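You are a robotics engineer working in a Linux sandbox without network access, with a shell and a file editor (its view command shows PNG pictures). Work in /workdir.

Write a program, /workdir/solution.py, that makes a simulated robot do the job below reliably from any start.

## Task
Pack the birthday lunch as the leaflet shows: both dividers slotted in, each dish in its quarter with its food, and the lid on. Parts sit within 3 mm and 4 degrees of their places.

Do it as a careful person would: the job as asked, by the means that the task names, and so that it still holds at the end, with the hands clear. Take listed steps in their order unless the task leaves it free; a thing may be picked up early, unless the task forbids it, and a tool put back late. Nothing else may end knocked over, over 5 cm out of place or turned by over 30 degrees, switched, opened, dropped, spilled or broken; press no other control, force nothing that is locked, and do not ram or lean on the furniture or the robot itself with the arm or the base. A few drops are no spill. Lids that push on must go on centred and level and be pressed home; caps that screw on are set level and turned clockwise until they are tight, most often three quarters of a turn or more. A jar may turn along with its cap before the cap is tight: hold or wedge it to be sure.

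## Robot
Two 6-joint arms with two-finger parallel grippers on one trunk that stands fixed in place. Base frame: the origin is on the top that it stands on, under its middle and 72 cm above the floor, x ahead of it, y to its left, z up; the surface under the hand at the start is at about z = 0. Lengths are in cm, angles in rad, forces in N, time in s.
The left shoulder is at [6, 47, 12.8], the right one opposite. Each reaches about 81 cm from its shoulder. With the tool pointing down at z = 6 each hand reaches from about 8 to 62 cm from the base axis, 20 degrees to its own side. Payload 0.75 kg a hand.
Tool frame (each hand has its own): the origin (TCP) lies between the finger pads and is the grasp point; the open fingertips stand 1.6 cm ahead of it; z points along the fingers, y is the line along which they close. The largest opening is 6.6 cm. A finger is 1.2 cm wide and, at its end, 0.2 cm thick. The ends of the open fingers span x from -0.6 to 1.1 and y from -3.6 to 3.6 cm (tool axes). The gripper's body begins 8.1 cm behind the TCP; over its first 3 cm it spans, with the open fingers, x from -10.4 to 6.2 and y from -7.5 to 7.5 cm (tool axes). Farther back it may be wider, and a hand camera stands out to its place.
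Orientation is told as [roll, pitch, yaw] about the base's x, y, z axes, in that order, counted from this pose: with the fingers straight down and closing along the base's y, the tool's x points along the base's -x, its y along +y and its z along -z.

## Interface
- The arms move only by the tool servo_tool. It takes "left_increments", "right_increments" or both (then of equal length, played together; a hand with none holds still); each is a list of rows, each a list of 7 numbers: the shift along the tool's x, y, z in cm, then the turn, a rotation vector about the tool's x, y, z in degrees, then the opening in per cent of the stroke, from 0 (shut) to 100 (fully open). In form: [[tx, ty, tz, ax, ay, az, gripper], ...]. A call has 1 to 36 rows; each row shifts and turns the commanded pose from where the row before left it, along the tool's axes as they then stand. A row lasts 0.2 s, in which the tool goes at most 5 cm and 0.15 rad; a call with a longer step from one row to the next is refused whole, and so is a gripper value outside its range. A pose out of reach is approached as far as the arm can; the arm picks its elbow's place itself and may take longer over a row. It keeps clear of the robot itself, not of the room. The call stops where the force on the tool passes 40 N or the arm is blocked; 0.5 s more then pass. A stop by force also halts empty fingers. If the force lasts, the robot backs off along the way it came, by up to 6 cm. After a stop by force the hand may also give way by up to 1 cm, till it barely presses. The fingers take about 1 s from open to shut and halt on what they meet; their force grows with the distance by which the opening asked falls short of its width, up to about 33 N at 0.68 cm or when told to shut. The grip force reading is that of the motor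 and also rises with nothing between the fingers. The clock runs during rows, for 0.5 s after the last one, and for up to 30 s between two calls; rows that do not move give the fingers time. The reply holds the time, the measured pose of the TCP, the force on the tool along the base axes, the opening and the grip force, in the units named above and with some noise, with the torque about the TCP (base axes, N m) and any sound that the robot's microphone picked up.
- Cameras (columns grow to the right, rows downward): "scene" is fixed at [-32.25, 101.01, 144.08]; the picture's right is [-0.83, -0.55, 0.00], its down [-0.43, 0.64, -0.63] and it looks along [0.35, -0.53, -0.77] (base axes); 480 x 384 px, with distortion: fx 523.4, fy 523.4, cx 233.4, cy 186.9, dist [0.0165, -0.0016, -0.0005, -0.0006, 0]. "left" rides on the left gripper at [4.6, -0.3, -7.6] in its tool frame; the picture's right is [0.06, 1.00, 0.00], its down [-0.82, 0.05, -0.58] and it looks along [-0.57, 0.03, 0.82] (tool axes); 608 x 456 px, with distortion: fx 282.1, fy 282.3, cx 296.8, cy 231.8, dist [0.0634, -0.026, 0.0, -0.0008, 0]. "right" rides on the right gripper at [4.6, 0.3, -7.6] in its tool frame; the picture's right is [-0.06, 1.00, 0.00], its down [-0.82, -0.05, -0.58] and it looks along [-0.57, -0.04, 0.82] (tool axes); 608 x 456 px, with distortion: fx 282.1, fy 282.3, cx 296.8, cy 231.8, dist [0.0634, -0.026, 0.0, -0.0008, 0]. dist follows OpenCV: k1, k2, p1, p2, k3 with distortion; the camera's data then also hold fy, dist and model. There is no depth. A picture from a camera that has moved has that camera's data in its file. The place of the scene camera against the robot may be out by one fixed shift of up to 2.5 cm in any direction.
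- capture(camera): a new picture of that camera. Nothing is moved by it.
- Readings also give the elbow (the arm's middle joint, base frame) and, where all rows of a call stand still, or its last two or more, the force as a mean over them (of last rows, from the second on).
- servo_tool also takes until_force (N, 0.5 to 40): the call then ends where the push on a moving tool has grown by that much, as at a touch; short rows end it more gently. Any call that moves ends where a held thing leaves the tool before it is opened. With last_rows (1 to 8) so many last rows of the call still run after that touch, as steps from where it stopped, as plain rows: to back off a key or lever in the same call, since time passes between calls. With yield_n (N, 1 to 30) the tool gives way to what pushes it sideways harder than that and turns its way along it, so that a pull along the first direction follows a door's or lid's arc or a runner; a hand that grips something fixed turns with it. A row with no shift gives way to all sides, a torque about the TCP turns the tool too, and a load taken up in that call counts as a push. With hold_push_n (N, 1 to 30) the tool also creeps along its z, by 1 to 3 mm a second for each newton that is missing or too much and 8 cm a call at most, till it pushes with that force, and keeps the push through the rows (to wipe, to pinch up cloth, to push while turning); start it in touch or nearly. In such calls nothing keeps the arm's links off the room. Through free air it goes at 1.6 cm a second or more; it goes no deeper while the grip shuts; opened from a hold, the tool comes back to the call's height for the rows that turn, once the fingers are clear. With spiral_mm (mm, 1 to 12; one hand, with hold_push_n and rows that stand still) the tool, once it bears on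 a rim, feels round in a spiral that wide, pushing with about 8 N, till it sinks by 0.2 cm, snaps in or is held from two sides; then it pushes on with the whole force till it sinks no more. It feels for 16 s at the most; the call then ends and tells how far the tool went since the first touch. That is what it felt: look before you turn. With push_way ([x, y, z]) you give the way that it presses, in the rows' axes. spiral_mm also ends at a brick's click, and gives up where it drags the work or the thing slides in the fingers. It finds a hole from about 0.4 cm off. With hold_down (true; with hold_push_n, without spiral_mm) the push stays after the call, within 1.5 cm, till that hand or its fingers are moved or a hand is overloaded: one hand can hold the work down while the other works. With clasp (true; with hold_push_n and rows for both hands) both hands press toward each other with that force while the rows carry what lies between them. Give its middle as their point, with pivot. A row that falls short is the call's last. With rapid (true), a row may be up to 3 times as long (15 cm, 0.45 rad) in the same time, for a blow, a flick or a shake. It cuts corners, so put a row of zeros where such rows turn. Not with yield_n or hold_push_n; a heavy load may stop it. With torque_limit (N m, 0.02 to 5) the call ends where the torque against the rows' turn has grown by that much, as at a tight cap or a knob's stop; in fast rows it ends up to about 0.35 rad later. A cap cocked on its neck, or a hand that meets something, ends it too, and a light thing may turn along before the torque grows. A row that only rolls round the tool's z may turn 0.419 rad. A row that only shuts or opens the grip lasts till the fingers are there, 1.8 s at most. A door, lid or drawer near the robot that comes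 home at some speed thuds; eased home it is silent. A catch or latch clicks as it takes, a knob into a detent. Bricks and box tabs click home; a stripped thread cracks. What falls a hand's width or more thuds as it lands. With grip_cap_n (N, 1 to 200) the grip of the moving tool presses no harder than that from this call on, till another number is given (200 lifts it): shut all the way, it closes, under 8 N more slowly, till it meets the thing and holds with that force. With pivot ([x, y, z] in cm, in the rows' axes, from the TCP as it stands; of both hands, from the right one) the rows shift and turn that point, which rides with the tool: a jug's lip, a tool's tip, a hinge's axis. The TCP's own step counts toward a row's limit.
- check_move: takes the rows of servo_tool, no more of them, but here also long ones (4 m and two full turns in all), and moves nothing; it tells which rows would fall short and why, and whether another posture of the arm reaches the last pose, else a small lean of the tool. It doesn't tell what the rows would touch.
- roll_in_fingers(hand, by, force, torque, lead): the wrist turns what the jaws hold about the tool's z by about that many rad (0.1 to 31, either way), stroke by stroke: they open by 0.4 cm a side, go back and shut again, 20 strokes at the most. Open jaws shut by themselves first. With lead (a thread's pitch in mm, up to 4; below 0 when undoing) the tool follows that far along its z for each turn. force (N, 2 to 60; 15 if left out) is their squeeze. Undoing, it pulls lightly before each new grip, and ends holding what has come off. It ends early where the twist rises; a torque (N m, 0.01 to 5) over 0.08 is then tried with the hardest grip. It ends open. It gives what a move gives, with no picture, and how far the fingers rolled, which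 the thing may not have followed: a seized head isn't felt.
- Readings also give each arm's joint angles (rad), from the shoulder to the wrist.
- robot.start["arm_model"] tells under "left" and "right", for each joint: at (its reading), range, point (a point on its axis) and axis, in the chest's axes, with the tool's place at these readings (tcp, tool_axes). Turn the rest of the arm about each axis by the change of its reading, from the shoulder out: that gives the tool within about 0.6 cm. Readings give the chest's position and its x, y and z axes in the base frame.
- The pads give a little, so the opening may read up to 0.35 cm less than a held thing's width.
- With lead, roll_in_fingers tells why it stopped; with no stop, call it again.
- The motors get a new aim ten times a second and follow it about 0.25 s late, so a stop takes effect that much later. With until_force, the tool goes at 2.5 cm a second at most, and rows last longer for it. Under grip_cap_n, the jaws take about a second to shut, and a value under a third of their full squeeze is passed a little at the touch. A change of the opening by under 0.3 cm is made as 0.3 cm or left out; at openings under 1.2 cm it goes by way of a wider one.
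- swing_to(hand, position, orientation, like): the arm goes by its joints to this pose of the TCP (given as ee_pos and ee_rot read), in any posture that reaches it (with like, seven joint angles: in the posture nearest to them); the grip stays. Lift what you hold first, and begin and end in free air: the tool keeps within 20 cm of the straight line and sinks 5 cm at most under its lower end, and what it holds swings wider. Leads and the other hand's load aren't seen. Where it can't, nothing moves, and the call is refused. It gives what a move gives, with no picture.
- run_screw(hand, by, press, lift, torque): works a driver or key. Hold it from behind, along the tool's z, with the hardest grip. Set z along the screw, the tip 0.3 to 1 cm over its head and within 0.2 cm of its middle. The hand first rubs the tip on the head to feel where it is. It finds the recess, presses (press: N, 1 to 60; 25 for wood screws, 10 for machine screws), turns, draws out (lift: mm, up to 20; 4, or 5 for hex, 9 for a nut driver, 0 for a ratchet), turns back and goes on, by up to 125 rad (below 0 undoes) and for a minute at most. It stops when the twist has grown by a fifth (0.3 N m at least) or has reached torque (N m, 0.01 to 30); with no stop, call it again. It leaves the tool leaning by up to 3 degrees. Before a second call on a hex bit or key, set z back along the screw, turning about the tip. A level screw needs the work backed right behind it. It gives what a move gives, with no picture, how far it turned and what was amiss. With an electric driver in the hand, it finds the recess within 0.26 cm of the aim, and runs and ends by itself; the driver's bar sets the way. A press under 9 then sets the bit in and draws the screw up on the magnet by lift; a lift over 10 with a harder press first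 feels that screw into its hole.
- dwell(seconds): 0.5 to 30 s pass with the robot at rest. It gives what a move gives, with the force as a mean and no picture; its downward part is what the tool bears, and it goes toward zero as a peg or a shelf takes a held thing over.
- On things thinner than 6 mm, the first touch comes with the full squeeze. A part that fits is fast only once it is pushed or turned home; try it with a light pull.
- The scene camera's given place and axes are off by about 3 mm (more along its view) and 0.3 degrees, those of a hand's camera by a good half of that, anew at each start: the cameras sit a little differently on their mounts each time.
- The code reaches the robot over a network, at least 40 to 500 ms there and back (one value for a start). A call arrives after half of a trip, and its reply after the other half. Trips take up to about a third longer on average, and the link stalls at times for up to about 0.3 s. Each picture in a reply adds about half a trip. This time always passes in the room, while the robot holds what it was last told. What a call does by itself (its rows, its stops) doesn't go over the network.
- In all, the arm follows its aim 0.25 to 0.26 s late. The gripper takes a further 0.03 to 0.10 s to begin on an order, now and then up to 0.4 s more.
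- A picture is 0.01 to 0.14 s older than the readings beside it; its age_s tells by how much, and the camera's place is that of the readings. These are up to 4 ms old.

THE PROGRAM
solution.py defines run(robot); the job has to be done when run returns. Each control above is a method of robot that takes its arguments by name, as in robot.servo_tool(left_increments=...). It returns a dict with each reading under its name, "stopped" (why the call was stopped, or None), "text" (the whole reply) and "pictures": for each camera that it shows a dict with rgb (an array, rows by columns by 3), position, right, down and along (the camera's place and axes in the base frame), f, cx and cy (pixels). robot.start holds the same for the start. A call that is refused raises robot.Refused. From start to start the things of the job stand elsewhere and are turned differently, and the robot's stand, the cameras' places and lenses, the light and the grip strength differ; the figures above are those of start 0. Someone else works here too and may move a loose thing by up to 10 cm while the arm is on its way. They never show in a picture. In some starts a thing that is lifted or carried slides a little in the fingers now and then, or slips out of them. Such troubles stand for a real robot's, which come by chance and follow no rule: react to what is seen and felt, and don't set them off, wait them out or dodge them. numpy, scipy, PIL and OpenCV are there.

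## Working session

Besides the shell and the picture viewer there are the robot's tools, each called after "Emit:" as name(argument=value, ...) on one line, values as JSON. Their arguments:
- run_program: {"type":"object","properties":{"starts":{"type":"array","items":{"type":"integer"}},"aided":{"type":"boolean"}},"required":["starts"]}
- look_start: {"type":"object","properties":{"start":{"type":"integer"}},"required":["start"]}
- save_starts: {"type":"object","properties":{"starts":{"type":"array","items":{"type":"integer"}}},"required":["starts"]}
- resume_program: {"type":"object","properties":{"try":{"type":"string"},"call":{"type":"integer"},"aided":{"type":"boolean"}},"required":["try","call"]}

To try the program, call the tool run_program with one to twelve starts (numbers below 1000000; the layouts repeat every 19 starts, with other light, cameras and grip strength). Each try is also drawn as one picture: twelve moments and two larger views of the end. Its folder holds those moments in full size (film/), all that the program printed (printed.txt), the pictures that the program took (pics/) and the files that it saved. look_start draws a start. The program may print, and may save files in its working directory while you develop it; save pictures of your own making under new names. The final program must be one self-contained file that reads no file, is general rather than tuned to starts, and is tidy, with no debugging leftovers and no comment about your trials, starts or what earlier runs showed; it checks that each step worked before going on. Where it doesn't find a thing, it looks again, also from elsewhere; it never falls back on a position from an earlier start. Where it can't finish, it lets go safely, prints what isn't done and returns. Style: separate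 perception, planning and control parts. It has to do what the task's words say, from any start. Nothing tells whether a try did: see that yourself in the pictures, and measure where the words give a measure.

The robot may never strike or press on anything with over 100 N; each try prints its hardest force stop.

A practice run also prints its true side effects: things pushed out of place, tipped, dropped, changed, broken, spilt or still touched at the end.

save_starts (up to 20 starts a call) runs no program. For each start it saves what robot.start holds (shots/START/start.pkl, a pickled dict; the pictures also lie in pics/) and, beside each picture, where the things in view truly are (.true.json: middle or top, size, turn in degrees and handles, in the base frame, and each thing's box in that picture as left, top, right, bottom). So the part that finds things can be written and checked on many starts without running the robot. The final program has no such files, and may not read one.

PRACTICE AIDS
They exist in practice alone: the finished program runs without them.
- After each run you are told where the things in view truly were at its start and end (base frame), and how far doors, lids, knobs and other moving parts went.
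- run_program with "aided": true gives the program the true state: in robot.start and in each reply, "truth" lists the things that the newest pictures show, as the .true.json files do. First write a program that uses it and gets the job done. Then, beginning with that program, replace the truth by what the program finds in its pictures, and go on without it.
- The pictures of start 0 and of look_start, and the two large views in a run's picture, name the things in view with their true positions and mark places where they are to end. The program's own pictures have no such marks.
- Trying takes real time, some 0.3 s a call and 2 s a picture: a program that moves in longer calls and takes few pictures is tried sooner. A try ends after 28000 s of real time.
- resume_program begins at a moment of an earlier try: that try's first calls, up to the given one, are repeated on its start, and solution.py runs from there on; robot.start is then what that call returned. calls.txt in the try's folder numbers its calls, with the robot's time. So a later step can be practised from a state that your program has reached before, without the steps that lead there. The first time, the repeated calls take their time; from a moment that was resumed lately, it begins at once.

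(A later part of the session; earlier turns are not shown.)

```bash
cd /workdir && cat src/c_view.py src/d_calib.py src/e_fit.py
```

```text
# =====================================================================================
# Perception
# =====================================================================================

# One finger in the tool frame, with the jaws shut: its two convex pieces, and three
# straight edges by which the camera's mount is measured.
FINGERTIP = 1.6
PAD = np.array([0.33, 0, 1.15])
FINGER_PIECES = (
    np.array([[.85, 0, 1.65], [-.2, 0, 1.6], [.85, .32, 1.65], [2.1, .5, -4.1], [2.05, 2.6, -4.1],
              [-2.7, .7, -5.5], [-2.7, 2.8, -5.5]]),
    np.array([[2.1, .5, -4.1], [2.1, 2.75, -4.1], [2.7, .55, -4.7], [2.7, 2.75, -4.7], [2.9, .6, -5.4],
              [2.9, 2.8, -5.4], [2.1, .7, -6.2], [2.1, 2.8, -6.2], [-2.7, .7, -5.5], [-2.7, 2.8, -5.5]]))
FINGER_EDGES = (((-.359, .066, 1.0), (-1.771, .449, -3.0), 30),
                ((.946, .548, 1.0), (1.658, 1.905, -2.4), 30),
                ((.2, .004, 1.601), (.7, .02, 1.64), 6))


def on_finger(points, side, width):
    return (np.asarray(points) + (0, width / 2, 0)) * (1, side, 1)


class View:
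    """A hand camera's picture, with the arm's joints, tool pose and opening when it was taken."""

    def __init__(self, picture, hand, q, tool, mount, width):
        self.rgb = np.asarray(picture["rgb"], np.float32)
        self.focal = np.array([picture["f"], picture.get("fy", picture["f"])])
        self.centre = np.array([picture["cx"], picture["cy"]])
        self.dist = np.asarray(picture.get("dist", np.zeros(5)), float)
        self.hand, self.q, self.tool, self.width, self.painted = hand, q, tool, width, {}
        self.remount(mount)

    def remount(self, mount):
        """Sets the camera's pose in the tool frame."""
        self.mount = mount
        self.hidden = self.finger_mask()

    @property
    def camera(self):
        return self.tool @ self.mount

    @property
    def eye(self):
        return self.camera[:3, 3]

    def lens(self, points):
        """Pixels of points that are given in the camera's frame."""
        xy = points[..., :2] / np.maximum(points[..., 2:], 0.05)
        x, y = xy[..., 0], xy[..., 1]
        k1, k2, p1, p2, k3 = self.dist
        r2 = np.minimum(x * x + y * y, 2.2)
        gain = 1 + r2 * (k1 + r2 * (k2 + r2 * k3))
        bent = np.stack([x * gain + 2 * p1 * x * y + p2 * (r2 + 2 * x * x),
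                         y * gain + p1 * (r2 + 2 * y * y) + 2 * p2 * x * y], -1)
        return bent * self.focal + self.centre

    def project(self, points):
        return self.lens(apply(inverse(self.camera), points))

    def on_level(self, pixels, z):
        """Where the rays through the pixels meet the level z."""
        matrix = np.array([[self.focal[0], 0, self.centre[0]], [0, self.focal[1], self.centre[1]], [0, 0, 1]])
        xy = cv2.undistortPoints(np.asarray(pixels, float).reshape(-1, 1, 2), matrix, self.dist)[:, 0]
        rays = np.c_[xy, np.ones(len(xy))] @ self.camera[:3, :3].T
        return self.eye + rays * ((z - self.eye[2]) / np.minimum(rays[:, 2], -0.02))[:, None]

    def hide(self, points):
        """Leaves the hull of some points out of what is looked at."""
        self.hidden = self.hidden | cv2.dilate(self.hull_mask(points), np.ones((9, 9), np.uint8))

    def hull_mask(self, points):
        """The pixels that the convex hull of some points covers."""
        mask = np.zeros(self.rgb.shape[:2], np.uint8)
        pixels = np.clip(self.project(points), -2e4, 2e4)
        cv2.fillConvexPoly(mask, cv2.convexHull(np.round(pixels).astype(np.int32)), 1)
        return mask

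    def finger_mask(self):
        mask = np.zeros(self.rgb.shape[:2], np.uint8)
        for side, piece in itertools.product((1, -1), FINGER_PIECES):
            mask |= self.hull_mask(apply(self.tool, on_finger(piece, side, self.width)))
        return cv2.dilate(mask, np.ones((5, 5), np.uint8))

    def sample(self, image, pixels):
        if image.ndim == 3:
            return np.stack([self.sample(image[..., k], pixels) for k in range(3)], -1)
        return map_coordinates(image, [pixels[..., 1], pixels[..., 0]], order=1, mode="nearest")

    def paint(self, names):
        """For each pixel, how far (0 to 1) it shows one of these paints."""
        if names not in self.painted:
            hsv = cv2.cvtColor(cv2.GaussianBlur(self.rgb, (0, 0), 0.6) / 255, cv2.COLOR_RGB2HSV)
            hsv[..., 0] = (hsv[..., 0] + 70) % 360 - 70
            hsv[..., 2] /= np.percentile(hsv[..., 2][self.hidden == 0], 85)
            out = np.zeros(self.hidden.shape, np.float32)
            for name in names:
                *ranges, softness = PAINTS[name]
                low, high = np.array(ranges, np.float32).T
                margin = np.minimum(hsv - low, high - hsv) / np.float32([7, softness, 0.16])
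                out += np.clip(margin + 0.5, 0, 1).prod(2)
            self.painted[names] = np.minimum(out, 1)
        return self.painted[names]

    def sees(self, pixels, hidden=None):
        hidden = self.hidden if hidden is None else hidden
        return map_coordinates(hidden, [pixels[..., 1], pixels[..., 0]], order=0, cval=1) == 0


STEP_PX = 0.5


def search_lines(pixels, normals, reach):
    """Offsets along the normals, and the pixels that lie at them."""
    offsets = np.arange(-reach - 3, reach + 3.01, STEP_PX)
    return offsets, pixels[:, None] + offsets[None, :, None] * normals[:, None]


def slope(profiles):
    return gaussian_filter1d(profiles, 1.6, order=1, axis=1, mode="nearest") / STEP_PX


def best_peaks(offsets, strength, merit, seen):
    """On each line, the place and the merit of the best peak of strength."""
    peak = np.zeros(strength.shape, bool)
    peak[:, 4:-4] = ((strength[:, 1:-1] >= strength[:, :-2]) & (strength[:, 1:-1] > strength[:, 2:]))[:, 3:-3]
    merit = np.where(peak & (maximum_filter1d((~seen).astype(np.uint8), 7, axis=1) == 0), merit, 0)
    rows, k = np.arange(len(merit)), np.clip(merit.argmax(1), 1, len(offsets) - 2)
    a, b, c = strength[rows, k - 1], strength[rows, k], strength[rows, k + 1]
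    fine = np.clip(0.5 * (a - c) / np.minimum(a - 2 * b + c, -1e-9), -1, 1)
    return offsets[k] + STEP_PX * fine, merit[rows, k]


def image_normals(view, points, tangents, outward):
    """Pixels of edge points, and the picture's unit normals there that point outward."""
    pixels = view.project(points)
    along = view.project(points + 0.01 * tangents) - pixels
    normals = unit(np.c_[along[:, 1], -along[:, 0]])
    side = ((view.project(points + 0.01 * outward) - pixels) * normals).sum(1)
    return pixels, normals * np.where(side < 0, -1, 1)[:, None]


def edge_jacobian(view, points, normals, origin):
    """Shift of edge points along their normals (px) for a step of the body about origin."""
    pixels = view.project(points)
    by_shift = np.stack([((view.project(points + 1e-3 * axis) - pixels) * normals).sum(1) / 1e-3
                         for axis in np.eye(3)], 1)
    return np.hstack([by_shift, np.cross(points - origin, by_shift)])


def robust(residuals, scale):
    return 1 / (1 + (residuals / scale) ** 2) ** 2


def measure_mount(views):
    """The camera's true pose in the tool frame, from the fingers' edges in some pictures."""
    given, step = views[0].mount, np.zeros(6)
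    prior = np.diag([1 / 0.25 ** 2] * 3 + [1 / 0.002 ** 2] * 3)
    ends = [(np.linspace(a, b, n), np.tile(np.subtract(b, a), (n, 1))) for a, b, n in FINGER_EDGES]
    points, tangents = (np.vstack(part) for part in zip(*ends))
    for reach in (24, 14, 8, 4, 3, 3):
        found = []
        for view, side in itertools.product(views, (1, -1)):
            view.mount = inverse(nudged(pose(), step)) @ given
            world = apply(view.tool, on_finger(points, side, view.width))
            outward = world - apply(view.tool, on_finger([.3, .3, -1], side, view.width))
            along = (tangents * (1, side, 1)) @ view.tool[:3, :3].T
            pixels, normals = image_normals(view, world, along, outward)
            offsets, lines = search_lines(pixels, normals, reach)
            profiles = view.sample(view.rgb.mean(2), lines)
            rise = slope(profiles)
            dark_so_far = np.roll(np.maximum.accumulate(profiles, axis=1), 5, axis=1) < 100
            inside = view.sees(lines, np.zeros_like(view.hidden))
            offset, merit = best_peaks(offsets, rise, rise * dark_so_far, inside)
            jacobian = edge_jacobian(view, world, normals, view.tool[:3, 3])
            jacobian = jacobian @ np.kron(np.eye(2), view.tool[:3, :3])
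            found.append(np.c_[jacobian, offset][merit > 8])
        found = np.vstack(found)
        jacobian, offset, change = found[:, :6], found[:, 6], np.zeros(6)
        for scale in np.geomspace(reach, max(reach / 6, 0.7), 8):
            weights = robust(offset - jacobian @ change, scale)
            weighted = jacobian.T * weights
            change = np.linalg.solve(weighted @ jacobian + prior, weighted @ offset - prior @ step)
        step += change
    if weights.sum() < 40:
        raise Trouble("the fingers are not plain in the hand's pictures")
    return inverse(nudged(pose(), step)) @ given


def rim_points():
    """Points on the inner edge of the case's rim, their outward directions, and the axes of those."""
    for axis, side in itertools.product((0, 1), (1, -1)):
        outward, along = side * np.eye(3)[axis], np.eye(3)[1 - axis]
        for offset in np.arange(0.4 - CASE_INNER[1 - axis], CASE_INNER[1 - axis] - 0.39, 0.35):
            yield CASE_INNER[axis] * outward + offset * along + CASE_HEIGHT * UP, outward, axis


RIM_POINTS, RIM_OUTWARD, RIM_AXES = (np.array(column) for column in zip(*rim_points()))


class Calibration:
    """A Kalman filter for the errors of both arms' readings, together with the case's pose.

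    An arm's errors are: joint offsets, joint sag under its weight, a shift of its base, a
    step at its tool, and a remainder that holds only near its present posture.
    """

    SPREAD = np.r_[[0.02] * 3, [0.045] * 3, [0.002, 0.005, 0.005, 0.005], [0.1] * 3,
                   [0.12] * 3, [0.003] * 3, [0.04] * 3, [0.0022] * 3]
    SIZE = len(SPREAD)
    CASE = slice(2 * SIZE, 2 * SIZE + 3)

    def __init__(self, kinematics):
        self.kinematics = kinematics
        self.part = {hand: slice(i * self.SIZE, (i + 1) * self.SIZE) for i, hand in enumerate(kinematics)}
        self.state = np.zeros(2 * self.SIZE + 3)
        self.spread = np.diag(np.r_[self.SPREAD, self.SPREAD, 1, 1, 1] ** 2)

    @property
    def case(self):
        x, y, yaw = self.state[self.CASE]
        return flat_pose(x, y, 0, yaw)

    def tool(self, hand, q):
        """The true pose of a tool whose joints read q."""
        arm, errors = self.kinematics[hand], self.state[self.part[hand]]
        sag = np.r_[0, errors[6:10], 0] * arm.weight_torques(q)
        tool = shifted(arm.forward(q + errors[:6] + sag), errors[10:13])
        return nudged(tool @ nudged(pose(), errors[13:19]), errors[19:25])

    def sensitivity(self, hand, q):
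        """The tool's step for a change of the state."""
        arm = self.kinematics[hand]
        joints = arm.jacobian(q + self.state[self.part[hand]][:6])
        own_axes = np.kron(np.eye(2), self.tool(hand, q)[:3, :3])
        out = np.zeros((6, len(self.state)))
        out[:, self.part[hand]] = np.hstack(
            [joints, (joints * arm.weight_torques(q))[:, 1:5], np.eye(6)[:, :3], own_axes, np.eye(6)])
        return out

    def arm_moved(self, hand, joint_travel):
        local = np.arange(len(self.state))[self.part[hand]][-6:]
        keep = np.ones(len(self.state))
        keep[local] = 0.97 * np.exp(-joint_travel / 0.8)
        self.state *= keep
        self.spread *= np.outer(keep, keep)
        self.spread[local, local] += (1 - keep[local] ** 2) * self.SPREAD[-6:] ** 2

    def loosen_case(self, shift, spin, guess=None):
        """Allows for the case having moved."""
        self.spread[self.CASE, self.CASE] += np.diag([shift, shift, spin]) ** 2
        if guess is not None:
            self.state[self.CASE] = guess[0, 3], guess[1, 3], yaw_of(guess)

    def rim_jacobian(self, view, points, normals):
        """The shift of points of the rim in a picture for a change of the state."""
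        out = -edge_jacobian(view, points, normals, view.tool[:3, 3]) @ self.sensitivity(view.hand, view.q)
        out[:, self.CASE] = edge_jacobian(view, points, normals, self.case[:3, 3])[:, [0, 1, 5]]
        return out

    def fit_rim(self, view, directions):
        """Updates the filter from the case's rim in a picture. Tells whether the rim was there,
        and showed sides of at least so many directions."""
        start, prior = self.state.copy(), np.linalg.inv(self.spread)
        view.tool = self.tool(view.hand, view.q)
        points, normals, _, _, seen = rim_edges(view, self.case, 1)
        if seen.sum() < 20:
            return False
        jacobian = self.rim_jacobian(view, points[seen], normals[seen])
        doubt = np.sqrt(np.median(((jacobian @ self.spread) * jacobian).sum(1)))
        widest = np.clip(3 * doubt, 9, 50)
        for reach in (*np.geomspace(widest, 3, int(1.6 * np.log(widest))), 3):
            points, normals, offset, found, seen = rim_edges(view, self.case, reach)
            jacobian, offset = self.rim_jacobian(view, points[found], normals[found]), offset[found]
            change, noise = np.zeros(len(start)), max(1.2, reach / 4)
            for scale in np.geomspace(reach, max(reach / 5, 0.9), 8):
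                weighted = jacobian.T * robust(offset - jacobian @ change, scale) / noise ** 2
                information = weighted @ jacobian + prior
                change = np.linalg.solve(information, weighted @ offset - prior @ (self.state - start))
            self.state += change
            view.tool = self.tool(view.hand, view.q)
        self.spread = np.linalg.inv(information)
        good = np.bincount(RIM_AXES[found][np.abs(offset - jacobian @ change) < 1.0], minlength=2)
        due = np.bincount(RIM_AXES[seen], minlength=2)
        surprise = (self.state - start) @ prior @ (self.state - start)
        return (good.sum() > 0.5 * due.sum() and np.all(good > 0.3 * due - 4)
                and np.sum(good >= 12) >= directions and surprise < 45)

    def register(self, view, guesses):
        """Fits the rim where the case is thought to be, else near there, else at each of some
        guesses. Tells whether that worked; if not, all stays as it was."""
        state, spread = self.state.copy(), self.spread.copy()
        options = itertools.chain([(1, 0.01, 0.0005), (2, 0.6, 0.04)], ((2, 1.5, 0.1, guess) for guess in guesses))
        for directions, *loosening in options:
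            self.loosen_case(*loosening)
            if self.fit_rim(view, directions):
                return True
            self.state, self.spread = state.copy(), spread.copy()
            view.tool = self.tool(view.hand, view.q)
        return False


def rim_edges(view, case, reach):
    """Searches for the inner edge of the case's rim, where red meets black."""
    points, outward = apply(case, RIM_POINTS), RIM_OUTWARD @ case[:3, :3].T
    pixels, normals = image_normals(view, points, np.cross(UP, outward), outward)
    offsets, lines = search_lines(pixels, normals, reach)
    red, green = view.sample(view.rgb[..., 0], lines), view.sample(view.rgb[..., 1], lines)
    fall = -slope(red - green)
    purity = (red - green) / (red + 25)
    merit = (np.roll(purity, 5, axis=1) - np.roll(purity, -5, axis=1)) * (np.roll(purity, -5, axis=1) < 0.3)
    offset, merit = best_peaks(offsets, fall, merit * np.sqrt(np.maximum(fall, 0)), view.sees(lines))
    seen = view.sees(pixels + 4 * normals) & view.sees(pixels - 4 * normals)
    return points, normals, offset, merit > 0.35, seen


def silhouette(view, place, pieces, spacing=3.0):
    """Points on the outline of some convex pieces, spacing px apart, with their pixels and normals."""
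    def flat(points):
        return (points[:, :2] - view.eye[:2]) / np.maximum(view.eye[2] - points[:, 2:], 0.1)

    loops, found = [], []
    for piece in pieces:
        points = apply(place, piece)
        order = cv2.convexHull(flat(points).astype(np.float32), returnPoints=False)[:, 0]
        loops.append(points[np.r_[order, order[0]]])
    for loop in loops:
        marks = np.r_[0, np.cumsum(length(np.diff(flat(loop), axis=0)))]
        count = int(np.clip(marks[-1] * view.focal[0] / spacing, 8, 500))
        along = np.interp((np.arange(count) + 0.5) / count * marks[-1], marks, np.arange(len(marks)))
        index = np.minimum(along.astype(int), len(loop) - 2)
        tangents = np.diff(loop, axis=0)[index]
        points = loop[index] + (along - index)[:, None] * tangents
        free = np.ones(count, bool)
        for other in (flat(other) for other in loops if other is not loop):
            inward = unit(np.diff(other, axis=0))[:, ::-1] * (-1, 1)
            free &= (flat(points) @ inward.T - (other[:-1] * inward).sum(1)).min(1) < 1e-3
        found.append(np.hstack([points, unit(tangents), points - loop[:-1].mean(0)])[free])
    points, tangents, outward = np.hsplit(np.vstack(found), 3)
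    return points, *image_normals(view, points, tangents, outward)


def patch_edges(view, place, patch, reach, blocked):
    """Searches for a patch's outline. For each of its points in view: the point, its normal, how
    far off the edge was found, how far that is trusted, and the paint just inside and outside.
    Last, for all its points, whether they are in view."""
    points, pixels, normals = silhouette(view, place, patch.pieces)
    seen = view.sees(pixels + 3 * normals) & view.sees(pixels - 3 * normals)
    if patch.on_top:
        seen &= unit(view.eye - points) @ place[:3, 2] > 0.3
    if blocked and seen.any():
        seen[seen] = ~blocked(points[seen], view.eye)
    points, pixels, normals = points[seen], pixels[seen], normals[seen]
    offsets, lines = search_lines(pixels, normals, reach)
    strength = length(slope(view.sample(view.rgb, lines)))
    paint = view.sample(view.paint(patch.paints), lines)
    inside, outside = (uniform_filter1d(paint, 5, axis=1, mode="nearest")[:, np.clip(
        np.arange(len(offsets)) + shift, 0, len(offsets) - 1)] for shift in (-5, 5))
    contrast = np.maximum(inside - outside, 0) + (0.12 if reach < 4 else 0)
    merit = contrast * np.sqrt(strength) * (strength > 2.5) / (1 + (offsets / (reach + 1)) ** 2)
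    offset, merit = best_peaks(offsets, strength, merit, view.sees(lines))
    middle = len(offsets) // 2
    return points, normals, offset, np.clip(merit - 0.15, 0, 1), inside[:, middle], outside[:, middle], seen


@dataclass
class Sighting:
    place: np.ndarray
    score: float      # 0 to 1: how well edges and paints bear the place out
    seen: float       # the share of the outline that was in view


def evenly(normals):
    """Weights by which each side of an outline counts about the same, be it long or short."""
    facing = (normals @ normals.T > 0.87).sum(1)
    return 1 / (facing + 6)


def fit(kind, views, guess, spread, reaches=(8, 5, 3, 2, 2), blocked=None, frame=None):
    """The pose near a guess that fits the pictures best. The spread tells how far the guess may be
    off: three shifts and three turns in a frame, by default the base's axes at the thing's middle."""
    frame = pose(apply(guess, kind.middle)) if frame is None else frame
    axes = np.kron(np.eye(2), frame[:3, :3])
    prior = axes @ np.diag(np.asarray(spread, float) ** -2) @ axes.T
    in_frame, step = inverse(frame) @ guess, np.zeros(6)
    for reach in reaches:
        moved = nudged(frame, step)
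        found = [(view, patch, *patch_edges(view, moved @ in_frame, patch, reach, blocked))
                 for view, patch in itertools.product(views, kind.patches) if patch.paints or reach < 4]
        jacobian = np.vstack([edge_jacobian(f[0], f[2], f[3], moved[:3, 3]) for f in found])
        offset, trust, inside, outside, seen = (np.concatenate([f[k] for f in found]) for k in range(4, 9))
        if np.count_nonzero(trust) < 12:
            return Sighting(guess, 0.0, seen.mean())
        change = np.zeros(6)
        for scale in np.geomspace(reach + 1, max(reach / 3, 1.2), 5):
            weighted = jacobian.T * trust * robust(offset - jacobian @ change, scale) / max(1.5, reach / 2) ** 2
            change = np.linalg.solve(weighted @ jacobian + prior, weighted @ offset - prior @ step)
        step += change
    weights = np.concatenate([evenly(f[3]) for f in found])
    painted = weights * np.concatenate([np.full(len(f[2]), bool(f[1].paints)) for f in found])
    edges = np.average((trust > 0) * robust(offset - jacobian @ change, 2.0), weights=weights)
    paints = (inside - 0.5 * outside) @ painted / max(painted.sum(), 1e-9)
    return Sighting(nudged(frame, step) @ in_frame, edges * np.sqrt(max(paints, 0)), seen.mean())


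def facing_by_marks(kind, views, place):
    """Of a pose and the same turned end for end, the one at which the lines on the top show."""
    shades = [view.rgb[..., 1:].mean(2) for view in views]
    ridges = [cv2.GaussianBlur(shade, (0, 0), 0.8) - cv2.GaussianBlur(shade, (0, 0), 2.5) for shade in shades]

    def evidence(option):
        total = 0.0
        for view, ridge in zip(views, ridges):
            nearby = [view.project(apply(option, kind.marks + (x, y, 0)))
                      for x, y in itertools.product((-0.06, 0, 0.06), repeat=2)]
            total += max(np.mean(kind.mark_shade * np.clip(view.sample(ridge, pixels), -8, 8) * view.sees(pixels))
                         for pixels in nearby)
        return total

    return max((place, place @ flat_pose(0, 0, 0, np.pi)), key=evidence)


CELL = 0.35


def spot(kind, view, level, count=3, ignore=None):
    """Likely upright poses of a kind of thing on the given level, by its paints: (score, pose)."""
    xs = np.arange(2.0, 58.0, CELL)
    ys = view.eye[1] + np.arange(-42.0, 42.0, CELL)
    grid = np.stack([*np.meshgrid(xs, ys), np.zeros((len(ys), len(xs)))], -1)
    yaws = np.arange(0, kind.period - 1e-6, 9 * DEG if kind.solids[0].half[0] > 6 else 18 * DEG) if kind.period else [0]
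    patches = [patch for patch in kind.patches if patch.paints]
    scores = np.zeros((len(yaws), len(ys), len(xs)), np.float32)
    for patch in patches:
        heights = np.vstack(patch.pieces)[:, 2]
        points = grid + (level + 0.75 * heights.max() + 0.25 * heights.min()) * UP
        pixels = view.project(points)
        seen = view.sees(pixels) & ~(ignore(points) if ignore else np.False_)
        evidence = ((view.sample(view.paint(patch.paints), pixels) - 0.35) * seen).astype(np.float32)
        for k, yaw in enumerate(yaws):
            scores[k] += cv2.filter2D(evidence, -1, stencil(patch, yaw), borderType=cv2.BORDER_CONSTANT) / len(patches)
    best, found = scores.max(0), []
    for _ in range(count):
        row, column = np.unravel_index(best.argmax(), best.shape)
        place = flat_pose(xs[column], ys[row], level, yaws[scores[:, row, column].argmax()])
        found.append((float(best[row, column]), place))
        best[length(grid[..., :2] - place[:2, 3]) < 2.4] = -1
    return found


def stencil(patch, yaw):
    """Weights that add up the evidence on a patch's plan, less that on a band round it."""
    half = int(length(np.vstack(patch.pieces)[:, :2]).max() / CELL) + 5
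    plan = np.zeros((2 * half + 1, 2 * half + 1), np.uint8)
    for piece in patch.pieces:
        cells = apply(flat_pose(0, 0, 0, yaw), piece)[:, :2] / CELL + half
        cv2.fillConvexPoly(plan, cv2.convexHull(np.round(16 * cells).astype(np.int32)), 1, shift=4)
    distance = cv2.distanceTransform(1 - plan, cv2.DIST_L2, 3)
    band = (distance > 1) & (distance < 4.5)
    return (plan / plan.sum() - band / band.sum()).astype(np.float32)
```

```bash
cd /workdir && cat src/e_world.py src/f_kin.py src/f_plan.py
```

```text
LYING_LEVEL = 0.6
FOUND = 0.5
SURE = 0.78
RESTINGS = [turn((np.pi / 2, 0, 0)), turn((0, np.pi / 2, 0)), turn((np.pi, 0, 0))]


def levelled(kind, place):
    """The pose without its tilt, with the thing's middle kept."""
    return pose(apply(place, kind.middle), turn(yaw_of(place) * UP)) @ pose(-kind.middle)


def other_attitudes(kind, upright):
    """Poses of a thing that leans or lies on another face, about where an upright one would be."""
    middle = apply(upright, kind.middle)
    for angle in np.arange(0, 360, 45) * DEG:
        yield pose(middle + 0.3 * UP, turn(24 * DEG * heading(angle)) @ upright[:3, :3]) @ pose(-kind.middle)
    for resting, angle in itertools.product(RESTINGS, np.arange(0, 360, 30) * DEG):
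        rise = np.ptp(kind.box @ resting[2]) / 2 - kind.middle[2]
        yield pose(middle + rise * UP, turn(angle * UP) @ upright[:3, :3] @ resting) @ pose(-kind.middle)


class World:
    """Where the case and the things are, as far as the pictures have shown."""

    def __init__(self, calibration):
        self.calibration, self.things, self.case_known = calibration, leaflet_steps(), False
        self.fixtures = [(Solid((4.5, 4.5), 70, 4.5), pose()), (Solid((6, 6), 6, 6), pose())]
        for arm in calibration.kinematics.values():
            self.fixtures.append((Solid((10.5, 10.5), 22, 10.5), pose(arm.shoulder * (1, 1, 0))))

    # ---- what is known

    @property
    def case(self):
        return self.calibration.case

    def place(self, thing):
        return thing.place if thing.packed is None else self.case @ thing.packed

    def in_case(self, point):
        return bool(np.all(np.abs(apply(inverse(self.case), point)[:2]) < CASE_INNER))

    def note(self, thing, place, trust):
        thing.place, thing.trust, thing.packed = place, trust, None
        if place is not None:
            thing.last_seen = apply(place, thing.kind.middle)
            thing.packed = inverse(self.case) @ place if self.in_case(thing.last_seen) else None

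    def goal(self, thing):
        """A thing's goal in the case's frame. Food goes halfway with a dish that is a little off."""
        if thing.dish is None or thing.dish.packed is None:
            return thing.goal
        return shifted(thing.goal, (thing.dish.packed - thing.dish.goal)[:3, 3] * (0.5, 0.5, 0))

    def miss(self, thing):
        """How far a thing is from its goal: sideways, in height, in its turn and in its tilt."""
        if thing.packed is None:
            return np.full(4, np.inf)
        off = inverse(self.goal(thing)) @ thing.packed
        turned = abs(wrap(yaw_of(off), thing.kind.repeat)) if thing.kind.repeat else 0.0
        return np.array([length(off[:2, 3]), abs(off[2, 3]), turned, tilt_of(off)])

    def clearance(self, points, without=None):
        """How far each point is from all that is known, up to 3 cm."""
        solids = self.fixtures + [(solid, self.case) for solid in CASE.solids if self.case_known]
        solids += [(solid, self.place(thing)) for thing in self.things for solid in thing.kind.solids
                   if thing is not without and thing.place is not None]
        flat = points.reshape(-1, 3)
        gaps, low, high = np.full(len(flat), 3.0), flat.min(0) - 3, flat.max(0) + 3
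        for solid, place in solids:
            box = apply(place, solid.box)
            if np.all(box.max(0) > low) and np.all(box.min(0) < high):
                near = np.flatnonzero(flat[:, 2] < box[:, 2].max() + 3)
                gaps[near] = np.minimum(gaps[near], solid.distance(apply(inverse(place), flat[near])))
        return gaps.reshape(points.shape[:-1])

    def screen(self, thing):
        """A test for which points the other things hide from an eye."""
        def blocked(points, eye):
            rays = points[:, None] + unit(eye - points)[:, None] * np.arange(0.5, 7, 0.33)[:, None]
            return self.clearance(rays, thing).min(1) < 0.04
        return blocked

    # ---- the case

    def case_guesses(self, view):
        """Places of the case that a picture suggests, turned as the leaflet's reader sees it."""
        for _, guess in spot(CASE, view, 0.0, 2):
            sighting = fit(CASE, [view], guess, (2, 2, 0.6, 0.05, 0.05, 0.2), (20, 12, 7, 4, 3))
            yaw = wrap(yaw_of(sighting.place) + np.pi / 2, np.pi) - np.pi / 2
            yield Sighting(flat_pose(*sighting.place[:2, 3], 0, yaw), sighting.score, sighting.seen)

    def find_case(self, views):
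        """Takes the likeliest place of the case from some pictures. The leaflet leans behind it."""
        best = max((guess for view in views for guess in self.case_guesses(view)), key=lambda s: s.score * s.seen)
        self.calibration.loosen_case(3.0, 0.15, best.place)
        if not self.case_known:
            foot = pose((best.place[0, 3] + 18, best.place[1, 3] + 1, 0), turn((0, 28 * DEG, 0)))
            self.fixtures.append((Solid((10, 24), 32), foot @ pose((10, 0, 0))))
        self.case_known = True

    def register(self, view):
        """Ties the hand that took a picture to the case's rim in it. Tells whether that worked."""
        return self.calibration.register(view, (guess.place for guess in self.case_guesses(view)))

    # ---- the things

    def taken(self, thing, place):
        """The other thing that is known to be at this place, if there is one."""
        middle = apply(place, thing.kind.middle)
        for other in self.things:
            if other is not thing and other.place is not None and other.kind.is_food == thing.kind.is_food:
                same = other.kind is thing.kind or other.packed is None
                if same and other.kind.solids[0].filled.distance(apply(inverse(self.place(other)), middle)) < 0.6:
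                    return other
        return None

    def take_in(self, view, without=None):
        """Notes the loose things that a picture shows, and doubts those that it should show."""
        spread, reaches = (1, 1, 0.3, 0.03, 0.03, 0.3), (7, 4, 3, 2)
        loose = [thing for thing in self.things if thing.packed is None and thing is not without]
        for thing in loose:
            if thing.place is not None and view.sees(view.project(apply(thing.place, thing.kind.middle[None])))[0]:
                sighting = fit(thing.kind, [view], thing.place, spread, (12, *reaches), self.screen(thing))
                if sighting.seen > 0.7 and sighting.score > FOUND:
                    self.note(thing, sighting.place, sighting.score)
                elif sighting.seen > 0.7:
                    thing.trust *= 0.7
        for kind in dict.fromkeys(thing.kind for thing in loose):
            for likeness, guess in spot(kind, view, LYING_LEVEL):
                if likeness > 0.25 and not self.in_case(guess[:3, 3]):
                    sighting = fit(kind, [view], guess, spread, reaches)
                    weakest = min((thing for thing in loose if thing.kind is kind), key=lambda t: t.trust)
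                    self.offer(weakest, sighting.place, sighting.score * min(1, sighting.seen / 0.8))

    def offer(self, thing, place, trust):
        """Notes a thing at a place, unless it or another thing there is known better."""
        other = self.taken(thing, place)
        if trust > max(FOUND, thing.trust + 0.05) and (other is None or other.kind is not thing.kind):
            if other is None or trust > other.trust + 0.05:
                self.claim(thing, place, trust)

    def claim(self, thing, place, trust):
        other = self.taken(thing, place)
        if other is not None and other.packed is None:
            self.note(other, None, 0.0)
        self.note(thing, place, trust)

    def locate(self, thing, views):
        """The best sighting of a thing in some pictures, however it lies."""
        kind, expected, blocked = thing.kind, self.place(thing), self.screen(thing)

        def merit(sighting):
            middle = apply(sighting.place, kind.middle)
            other = self.taken(thing, sighting.place)
            if other is not None and other.packed is not None or any(length(middle - p) < 2 for p in thing.not_at):
                return 0.0
            moved = expected is None or length(middle - apply(expected, kind.middle)) > 2
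            return sighting.score * min(1, sighting.seen / 0.5) - 0.04 * moved - 0.03 * tilt_of(sighting.place)

        def close_fit(seed):
            return fit(kind, views, seed, (1, 1, 0.5, 0.15, 0.15, 0.3), (14, 9, 6, 4, 3, 2, 2), blocked)

        spots = [place for likeness, place in spot(kind, views[0], LYING_LEVEL) if likeness > 0.12]
        seeds = spots + ([] if expected is None else [expected])
        best = max(map(close_fit, seeds), key=merit, default=Sighting(pose(), 0.0, 0.0))
        if merit(best) < SURE:
            rough = [fit(kind, views[:1], seed, (1, 1, 0.3, 0.15, 0.15, 0.3), (10, 6, 4, 3))
                     for place in spots[:2] for seed in other_attitudes(kind, place)]
            best = max([best] + [close_fit(s.place) for s in sorted(rough, key=merit)[-4:]], key=merit)
        if merit(best) < FOUND - 0.05:
            return None
        if tilt_of(best.place) < 16 * DEG:
            upright, ray = levelled(kind, best.place), unit(views[0].eye - apply(best.place, kind.middle))
            levels = [CASE_FLOOR, thing.goal[2, 3]] if self.in_case(upright[:3, 3]) else [0, BOARD_HEIGHT]
            rise = min(levels - upright[2, 3], key=abs)
            upright = shifted(upright, ray * rise / ray[2] * (abs(rise) < 0.45))
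            resting = fit(kind, views, upright, (0.3, 0.3, 0.04, 0.003, 0.003, 0.1), (5, 3, 2, 2), blocked)
            best = resting if resting.score > best.score - 0.12 or tilt_of(best.place) < 6 * DEG else best
        if kind.marks is not None:
            best.place = facing_by_marks(kind, views, best.place)
        return best

    def confirm(self, thing, view):
        """Finds a thing anew near its place, just before it is taken."""
        sighting = fit(thing.kind, [view], self.place(thing), (0.6, 0.6, 0.08, 0.01, 0.01, 0.08),
                       (14, 8, 5, 3, 2, 2), self.screen(thing))
        if sighting.score < 0.6 * thing.trust:
            raise Trouble(f"the {thing.name} is no longer where it was")
        self.note(thing, sighting.place, thing.trust)


def seen_in_hand(kind, view, held):
    """A held thing's sighting in the tool frame, from a picture and the pose that it is thought to have."""
    spread = (0.1, 0.05, 0.02, 0.02, 0.002, 0.03) if kind.seat == "slot" else (0.2, 0.06, 0.06, 0.1, 0.012, 0.03)
    if not kind.grips[0].lean:
        spread = (*spread[:3], 0.012, *spread[4:])
    sighting = fit(kind, [view], view.tool @ held, spread, (18, 10, 6, 4, 3, 2, 2), frame=view.tool @ pose(PAD))
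    return replace(sighting, place=inverse(view.tool) @ sighting.place)


# =====================================================================================
# Planning
# =====================================================================================

class Kinematics:
    """The six joints of one arm, as the robot describes them."""

    def __init__(self, model, chest):
        self.used = [i for i, axis in enumerate(model["axis"]) if any(axis)]
        self.at = np.array(model["at"])[self.used]
        self.limits = np.array(model["range"])[self.used]
        self.axes = unit(np.array(model["axis"])[self.used])
        self.points = np.array(model["point"])[self.used] + chest
        axes = Rotation.from_matrix(np.array(model["tool_axes"]).T).as_matrix()
        self.tool = pose(np.array(model["tcp"]) + chest, axes)
        self.shoulder = self.points[1]
        self.wrist_back = length(self.tool[:3, 3] - self.points[4])
        self.upper_arm = length(self.points[2] - self.points[1])
        self.forearm = length(self.points[4] - self.points[2])

    def chain(self, q):
        """The tool's pose, and the joints' axes and points."""
        link, axes, points = np.eye(4), np.zeros((6, 3)), np.zeros((6, 3))
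        for j in range(6):
            axes[j], points[j] = link[:3, :3] @ self.axes[j], apply(link, self.points[j])
            spin = turn(self.axes[j] * (q[j] - self.at[j]))
            link = link @ pose(self.points[j] - spin @ self.points[j], spin)
        return link @ self.tool, axes, points

    def forward(self, q):
        return self.chain(q)[0]

    def jacobian(self, q):
        tool, axes, points = self.chain(q)
        return np.vstack([np.cross(axes, tool[:3, 3] - points).T, axes.T])

    def weight_torques(self, q):
        """Rough torques (N m) of the arm's own weight about its joints."""
        tool, axes, points = self.chain(q)
        masses = np.array([0, 0.8, 0.32, 0.41, 0, 0.8])
        middles = (points + np.vstack([points[1:], tool[:3, 3]])) / 2
        levers = [masses[j:] @ (middles[j:] - points[j]) for j in range(6)]
        return (np.cross(levers, -0.0981 * UP) * axes).sum(1)

    def solve(self, target, q, forward):
        """Joint angles near q that bring the tool to the target."""
        q = np.array(q, float)
        for _ in range(30):
            error = step_between(forward(q), target)
            if length(error[:3]) < 2e-3 and length(error[3:]) < 5e-5:
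                return q
            change = np.linalg.lstsq(self.jacobian(q), error, rcond=1e-5)[0]
            q += change * min(1, 0.4 / np.abs(change).max())
        raise Trouble("a pose is out of reach")

    def line(self, q, target, speed, forward):
        """Joint angles along a straight line to the target, speed cm apart. The hand turns about
        the vertical, the way round that its wrist allows."""
        start = forward(q)
        short_way = wrap(np.arctan2(target[1, 1], target[0, 1]) - np.arctan2(start[1, 1], start[0, 1]))
        step = step_between(start, pose(target[:3, 3], turn(-short_way * UP) @ target[:3, :3]))
        for spin in (short_way, short_way - np.copysign(2 * np.pi, short_way)):
            count = int(max(length(step[:3]) / speed, (length(step[3:]) + abs(spin)) / 0.135)) + 1
            joints = [q]
            for share in np.arange(1, count + 1) / count:
                between = nudged(nudged(start, step * share), np.r_[0, 0, 0, 0, 0, spin * share])
                joints.append(self.solve(between, joints[-1], forward))
            joints = np.array(joints[1:])
            if np.all(joints > self.limits[:, 0] + 0.02) and np.all(joints < self.limits[:, 1] - 0.02):
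                return joints
        raise Trouble("a move would take a joint past its limit")

    def refine(self, q, tool):
        """Read joint angles, made finer by the tool's read pose."""
        weights = np.array([100, 100, 100, 2000, 2000, 2000])
        jacobian = self.jacobian(q) * weights[:, None]
        error = step_between(self.forward(q), tool) * weights
        return q + np.linalg.solve(jacobian.T @ jacobian + 100 ** 2 * np.eye(6), jacobian.T @ error)

    def strain(self, tools):
        """How awkward each of some poses is for the arm; infinite for those it cannot take."""
        wrist = tools[:, :3, 3] - self.wrist_back * tools[:, :3, 2] - self.shoulder
        stretch, radius = length(wrist), length(wrist[:, :2])
        at_wrist = (self.forearm ** 2 + stretch ** 2 - self.upper_arm ** 2) / (2 * self.forearm * stretch)
        slope = np.arctan2(wrist[:, 2], radius) - np.arccos(np.clip(at_wrist, -1, 1))
        forearm = np.c_[unit(wrist[:, :2]) * np.cos(slope)[:, None], np.sin(slope)]
        bend = np.arccos(np.clip((forearm * tools[:, :3, 2]).sum(1), -1, 1))
        roll = np.arccos(np.clip((unit(np.cross(forearm, tools[:, :3, 2])) * tools[:, :3, 1]).sum(1), -1, 1))
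        spare = self.upper_arm + self.forearm - stretch
        margins = np.array([(spare - 1.3) / 4.5, (radius - 13.5) / 5, (bend - 0.3) / 0.3,
                            (self.limits[4, 1] - 0.12 - bend) / 0.3, (self.limits[5, 1] - 0.2 - roll) / 0.4])
        return np.where(margins.min(0) > 0, 2.5 * (np.maximum(1 - margins, 0) ** 2).sum(0), np.inf)


CRUISE = CASE_HEIGHT + 1.7
FULL_OPENING = 6.6
SIDES = {"left": 1, "right": -1}

# Points on the outside of one finger (with the jaws shut) and of the hand's body.
FINGER_POINTS = np.array([(x, y, FINGERTIP - h) for h in np.r_[0:4:0.3, 4.4:8:0.8] for x, y in (
    (-0.2 - 0.353 * h, 0.09 * h), (-0.2 - 0.353 * h, min(0.15 + 0.39 * h, 2.8)), (0.33, min(0.25 + 0.4 * h, 2.8)),
    (0.85 + 0.21 * h, min(0.32 + 0.4 * h, 2.8)), (0.85 + 0.21 * h, 0.09 * h))])
BODY_POINTS = np.array([(x, y, z) for z in (-8.1, -12.0) for xs, ys in (
    (np.linspace(-10.4, 6.2, 8), (-3, 3)), ((-3, 3), (-7.5, -5, 5, 7.5))) for x in xs for y in ys])

# Directions in the tool frame along which a camera sees past the fingers.
ONE_SIGHT = np.array([[-0.25, 0, 1]])
STEREO_SIGHTS = np.array([[-0.14, -0.2, 1], [-0.36, 0.2, 1]])

# Points of the table to search over on the left, and a bare strip that both hands reach.
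LOOKOUTS = ((14, 14), (29, 12), (34, 36), (42, 14), (22, 34), (22, 58), (40, 56), (8, 26))
RELAY_SPOTS = [(11.5, y) for y in (0, 5, -5, 10, -10, 18, -18)]
RELAY_COST = 5.0


def hand_points(tools, openings):
    """Points on the fingers and the body, for each of some poses and openings."""
    finger = FINGER_POINTS + np.multiply.outer(np.broadcast_to(openings, len(tools)), (0, 0.5, 0))[:, None]
    points = np.hstack([finger, finger * (1, -1, 1), np.tile(BODY_POINTS, (len(tools), 1, 1))])
    return points @ tools[:, :3, :3].transpose(0, 2, 1) + tools[:, None, :3, 3]


@cache
def holds_of(kind):
    """The ways to hold a kind of thing: the tool's poses in its frame, their widths and costs."""
    pitches = np.r_[0, 6, -6, 12, -12, 18, -18, 25, -25, 35, -35, 45, -45, 55, -55] * DEG
    ways = []
    for grip, flip, pitch in itertools.product(kind.grips, (np.pi / 2, -np.pi / 2), pitches):
        axes = turn(grip.lean * np.cross(UP, heading(grip.closing))) @ hand_axes(grip.closing + flip, pitch)
        ways.append((pose(grip.point, axes) @ pose(-PAD), grip.width, grip.cost))
    return [np.array(column) for column in zip(*ways)]


@dataclass
class Leg:
    """One carry of a thing."""
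    hand: str
    hold: np.ndarray   # the tool's pose in the thing's frame
    width: float
    end: np.ndarray    # where the thing is set down: in the case's frame if that is its goal
    to_goal: bool
    cost: float


class Planner:
    """Chooses hands, holds, viewpoints and ways through the air."""

    def __init__(self, world):
        self.world, self.kinematics = world, world.calibration.kinematics

    # ---- ways

    @staticmethod
    def parking(hand):
        return pose((27, 44 * SIDES[hand], 16), hand_axes(0))

    @staticmethod
    def aloft(tool, load=()):
        """The pose, raised till the hand and the points of its load pass over everything."""
        lowest = apply(tool, np.vstack([FINGER_POINTS, BODY_POINTS, *load]))[:, 2].min()
        return raised(tool, max(CRUISE - lowest, 0))

    def crossing(self, hand, q, target, load=()):
        """Joint angles that take the tool to the target through free air."""
        forward, speed = partial(self.world.calibration.tool, hand), 3.0 if len(load) else 4.5
        detours = [pose((x, y * SIDES[hand], z), tool[:3, :3]) for tool in (forward(q), target)
                   for x, y, z in ((26, 24, 17), (31, 46, 17))]
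        for stops in [[target]] + [[detour, target] for detour in detours]:
            joints = np.array([q])
            try:
                for stop in stops:
                    joints = np.vstack([joints, self.kinematics[hand].line(joints[-1], stop, speed, forward)])
            except Trouble:
                continue
            tools = np.array([forward(row) for row in joints])
            points = np.array([apply(tool, np.vstack([FINGER_POINTS[:5], BODY_POINTS, *load])) for tool in tools])
            gaps = self.world.clearance(points).min(1)
            if gaps.min() > min(0.5, gaps[0] - 0.2, gaps[-1] - 0.2) and np.abs(np.diff(joints, axis=0)).max() < 0.4:
                return joints[1:]
        raise Trouble("there is no free way to a pose")

    # ---- viewpoints

    def viewpoints(self, hand, camera, point, distance, sights, yaw, along=None):
        """Tool poses from which the camera sees a point along each of the sights, with a yaw near the
        given one. A long thing's heading may be given: it is to lie across the picture."""
        yaws, pitches = (grid.ravel() for grid in np.meshgrid(np.arange(0, 360, 15) * DEG, np.arange(-30, 65, 7) * DEG))
        axes = np.array([hand_axes(*angles) for angles in zip(yaws, pitches)])
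        steepness = -(axes @ unit(sights.mean(0)))[:, 2]
        cost = 14 * (1 - steepness) + 0.5 * (1 - np.cos(yaws - yaw))
        if along is not None:
            cost += 4 * np.cos(yaws - along) ** 2
        options = []
        for sight in unit(sights):
            tools = np.tile(np.eye(4), (len(axes), 1, 1))
            tools[:, :3, :3], tools[:, :3, 3] = axes, point - axes @ (distance * sight + camera)
            points = hand_points(tools, FULL_OPENING)
            tools[:, 2, 3] += np.maximum(CRUISE - points[..., 2].min(1), 0)
            gaps = self.world.clearance(hand_points(tools, FULL_OPENING)).min(1)
            cost += np.where(gaps > 0.8, 0.4 * self.kinematics[hand].strain(tools), np.inf)
            options.append(tools)
        return [tools[cost.argmin()] for tools in options], cost.min()

    def rim_standpoint(self, view, tool, least_rise):
        """A pose near the given one from which the camera sees sides of the case's rim of both
        directions, past what hides parts of the given view."""
        shifts = np.array(list(itertools.product(range(-8, 9, 2), range(-8, 9, 2), (least_rise, least_rise + 3))))
        tools, rim = np.array([shifted(tool, shift) for shift in shifts]), apply(self.world.case, RIM_POINTS)
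        seen = view.sees(view.lens(np.array([apply(inverse(tool @ view.mount), rim) for tool in tools])),
                         cv2.dilate(view.hidden, np.ones((25, 25))))
        fewest = np.minimum(*(seen[:, RIM_AXES == axis].sum(1) for axis in (0, 1)))
        cost = 0.7 * length(shifts) - np.minimum(fewest, 28) + self.kinematics[view.hand].strain(tools)
        cost[self.world.clearance(hand_points(tools, view.width)).min(1) < 1] = np.inf
        return tools[cost.argmin()] if np.isfinite(cost.min()) else tool

    # ---- holds

    def room(self, thing, place, tools, openings):
        """The least gap between the hand and all else, for some poses of the tool at a thing."""
        points = hand_points(tools, openings)
        gaps = np.minimum(self.world.clearance(points, thing), points[..., 2] - BOARD_HEIGHT + 0.1)
        body = apply(inverse(place), points[:, -len(BODY_POINTS):])
        return np.min([gaps.min(1)] + [solid.distance(body).min(1) for solid in thing.kind.solids], 0)

    def opening(self, thing, place, leg):
        """The opening that keeps the fingers as far from the thing as from its neighbours."""
        gaps = np.arange(0.2, 0.85, 0.05)
        openings = np.minimum(leg.width + 2 * gaps, FULL_OPENING)
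        room = self.room(thing, place, np.tile(place @ leg.hold, (len(gaps), 1, 1)), openings)
        return openings[np.argmax((room >= np.minimum(gaps, room[0] - 0.01)) * gaps)]

    def efforts(self, hand, thing, place, usable):
        """For each usable hold, how awkward it is to take a thing or let it go at a place."""
        holds, widths, _ = holds_of(thing.kind)
        tools = place @ holds
        high = tools.copy()
        high[:, 2, 3] += max(CRUISE - place[2, 3], 0)
        lean = np.arccos(np.clip(-tools[:, 2, 2], -1, 1))
        cost = np.maximum(self.kinematics[hand].strain(tools), self.kinematics[hand].strain(high))
        cost = np.where(usable & (lean < 62 * DEG), cost + (lean / (24 * DEG)) ** 2, np.inf)
        chosen = np.flatnonzero(np.isfinite(cost))
        if len(chosen):
            room = self.room(thing, place, tools[chosen], widths[chosen] + 0.4)
            cost[chosen] += np.where(room > -0.05, 16 * np.maximum(0.45 - room, 0) ** 2, np.inf)
        return cost

    def next_leg(self, thing, active, shake=0.0):
        """The next carry on a thing's cheapest way to its goal: straight there, or to a spot
        where it can be taken anew. Shake varies the choice after a failure."""
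        holds, widths, costs = holds_of(thing.kind)
        costs = costs + shake * np.random.default_rng(thing.tries).random(len(costs))
        every, place = np.ones(len(holds), bool), self.world.place(thing)
        goals = [self.world.goal(thing) @ flat_pose(0, 0, 0, yaw) for yaw in thing.kind.like_turns]
        takes = {hand: self.efforts(hand, thing, place, every) + costs + 0.3 * (hand != active) for hand in SIDES}
        puts = {hand: np.array([self.efforts(hand, thing, self.world.case @ goal, every) for goal in goals])
                for hand in SIDES}
        legs = []
        for hand in SIDES:
            total = takes[hand] + puts[hand]
            goal, k = np.unravel_index(total.argmin(), total.shape)
            legs.append(Leg(hand, holds[k], widths[k], goals[goal], True, total.min()))
        if min(leg.cost for leg in legs) > RELAY_COST:
            for relay in self.relays(thing):
                there = {hand: self.efforts(hand, thing, relay, every) for hand in SIDES}
                rest = min((there[hand] + costs + puts[hand].min(0)).min() for hand in SIDES)
                for hand in SIDES:
                    k = (takes[hand] + there[hand]).argmin()
                    cost = takes[hand][k] + there[hand][k] + rest + RELAY_COST
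                    legs.append(Leg(hand, holds[k], widths[k], relay, False, cost))
        best = min(legs, key=lambda leg: leg.cost)
        if not np.isfinite(best.cost):
            raise Trouble(f"no hand can take the {thing.name} as it lies")
        return best

    def relays(self, thing):
        """Upright poses on the bare strip that touch nothing."""
        outline = np.vstack([np.linspace(a, b, 12) for a, b in itertools.combinations(thing.kind.box, 2)])
        for (x, y), yaw in itertools.product(RELAY_SPOTS, np.arange(0, thing.kind.repeat or 0.1, 30 * DEG)):
            relay = flat_pose(x, y, 0, yaw)
            points = apply(relay, outline)
            if points[:, 0].max() < 15.8 and self.world.clearance(points, thing).min() > 1:
                yield relay
```

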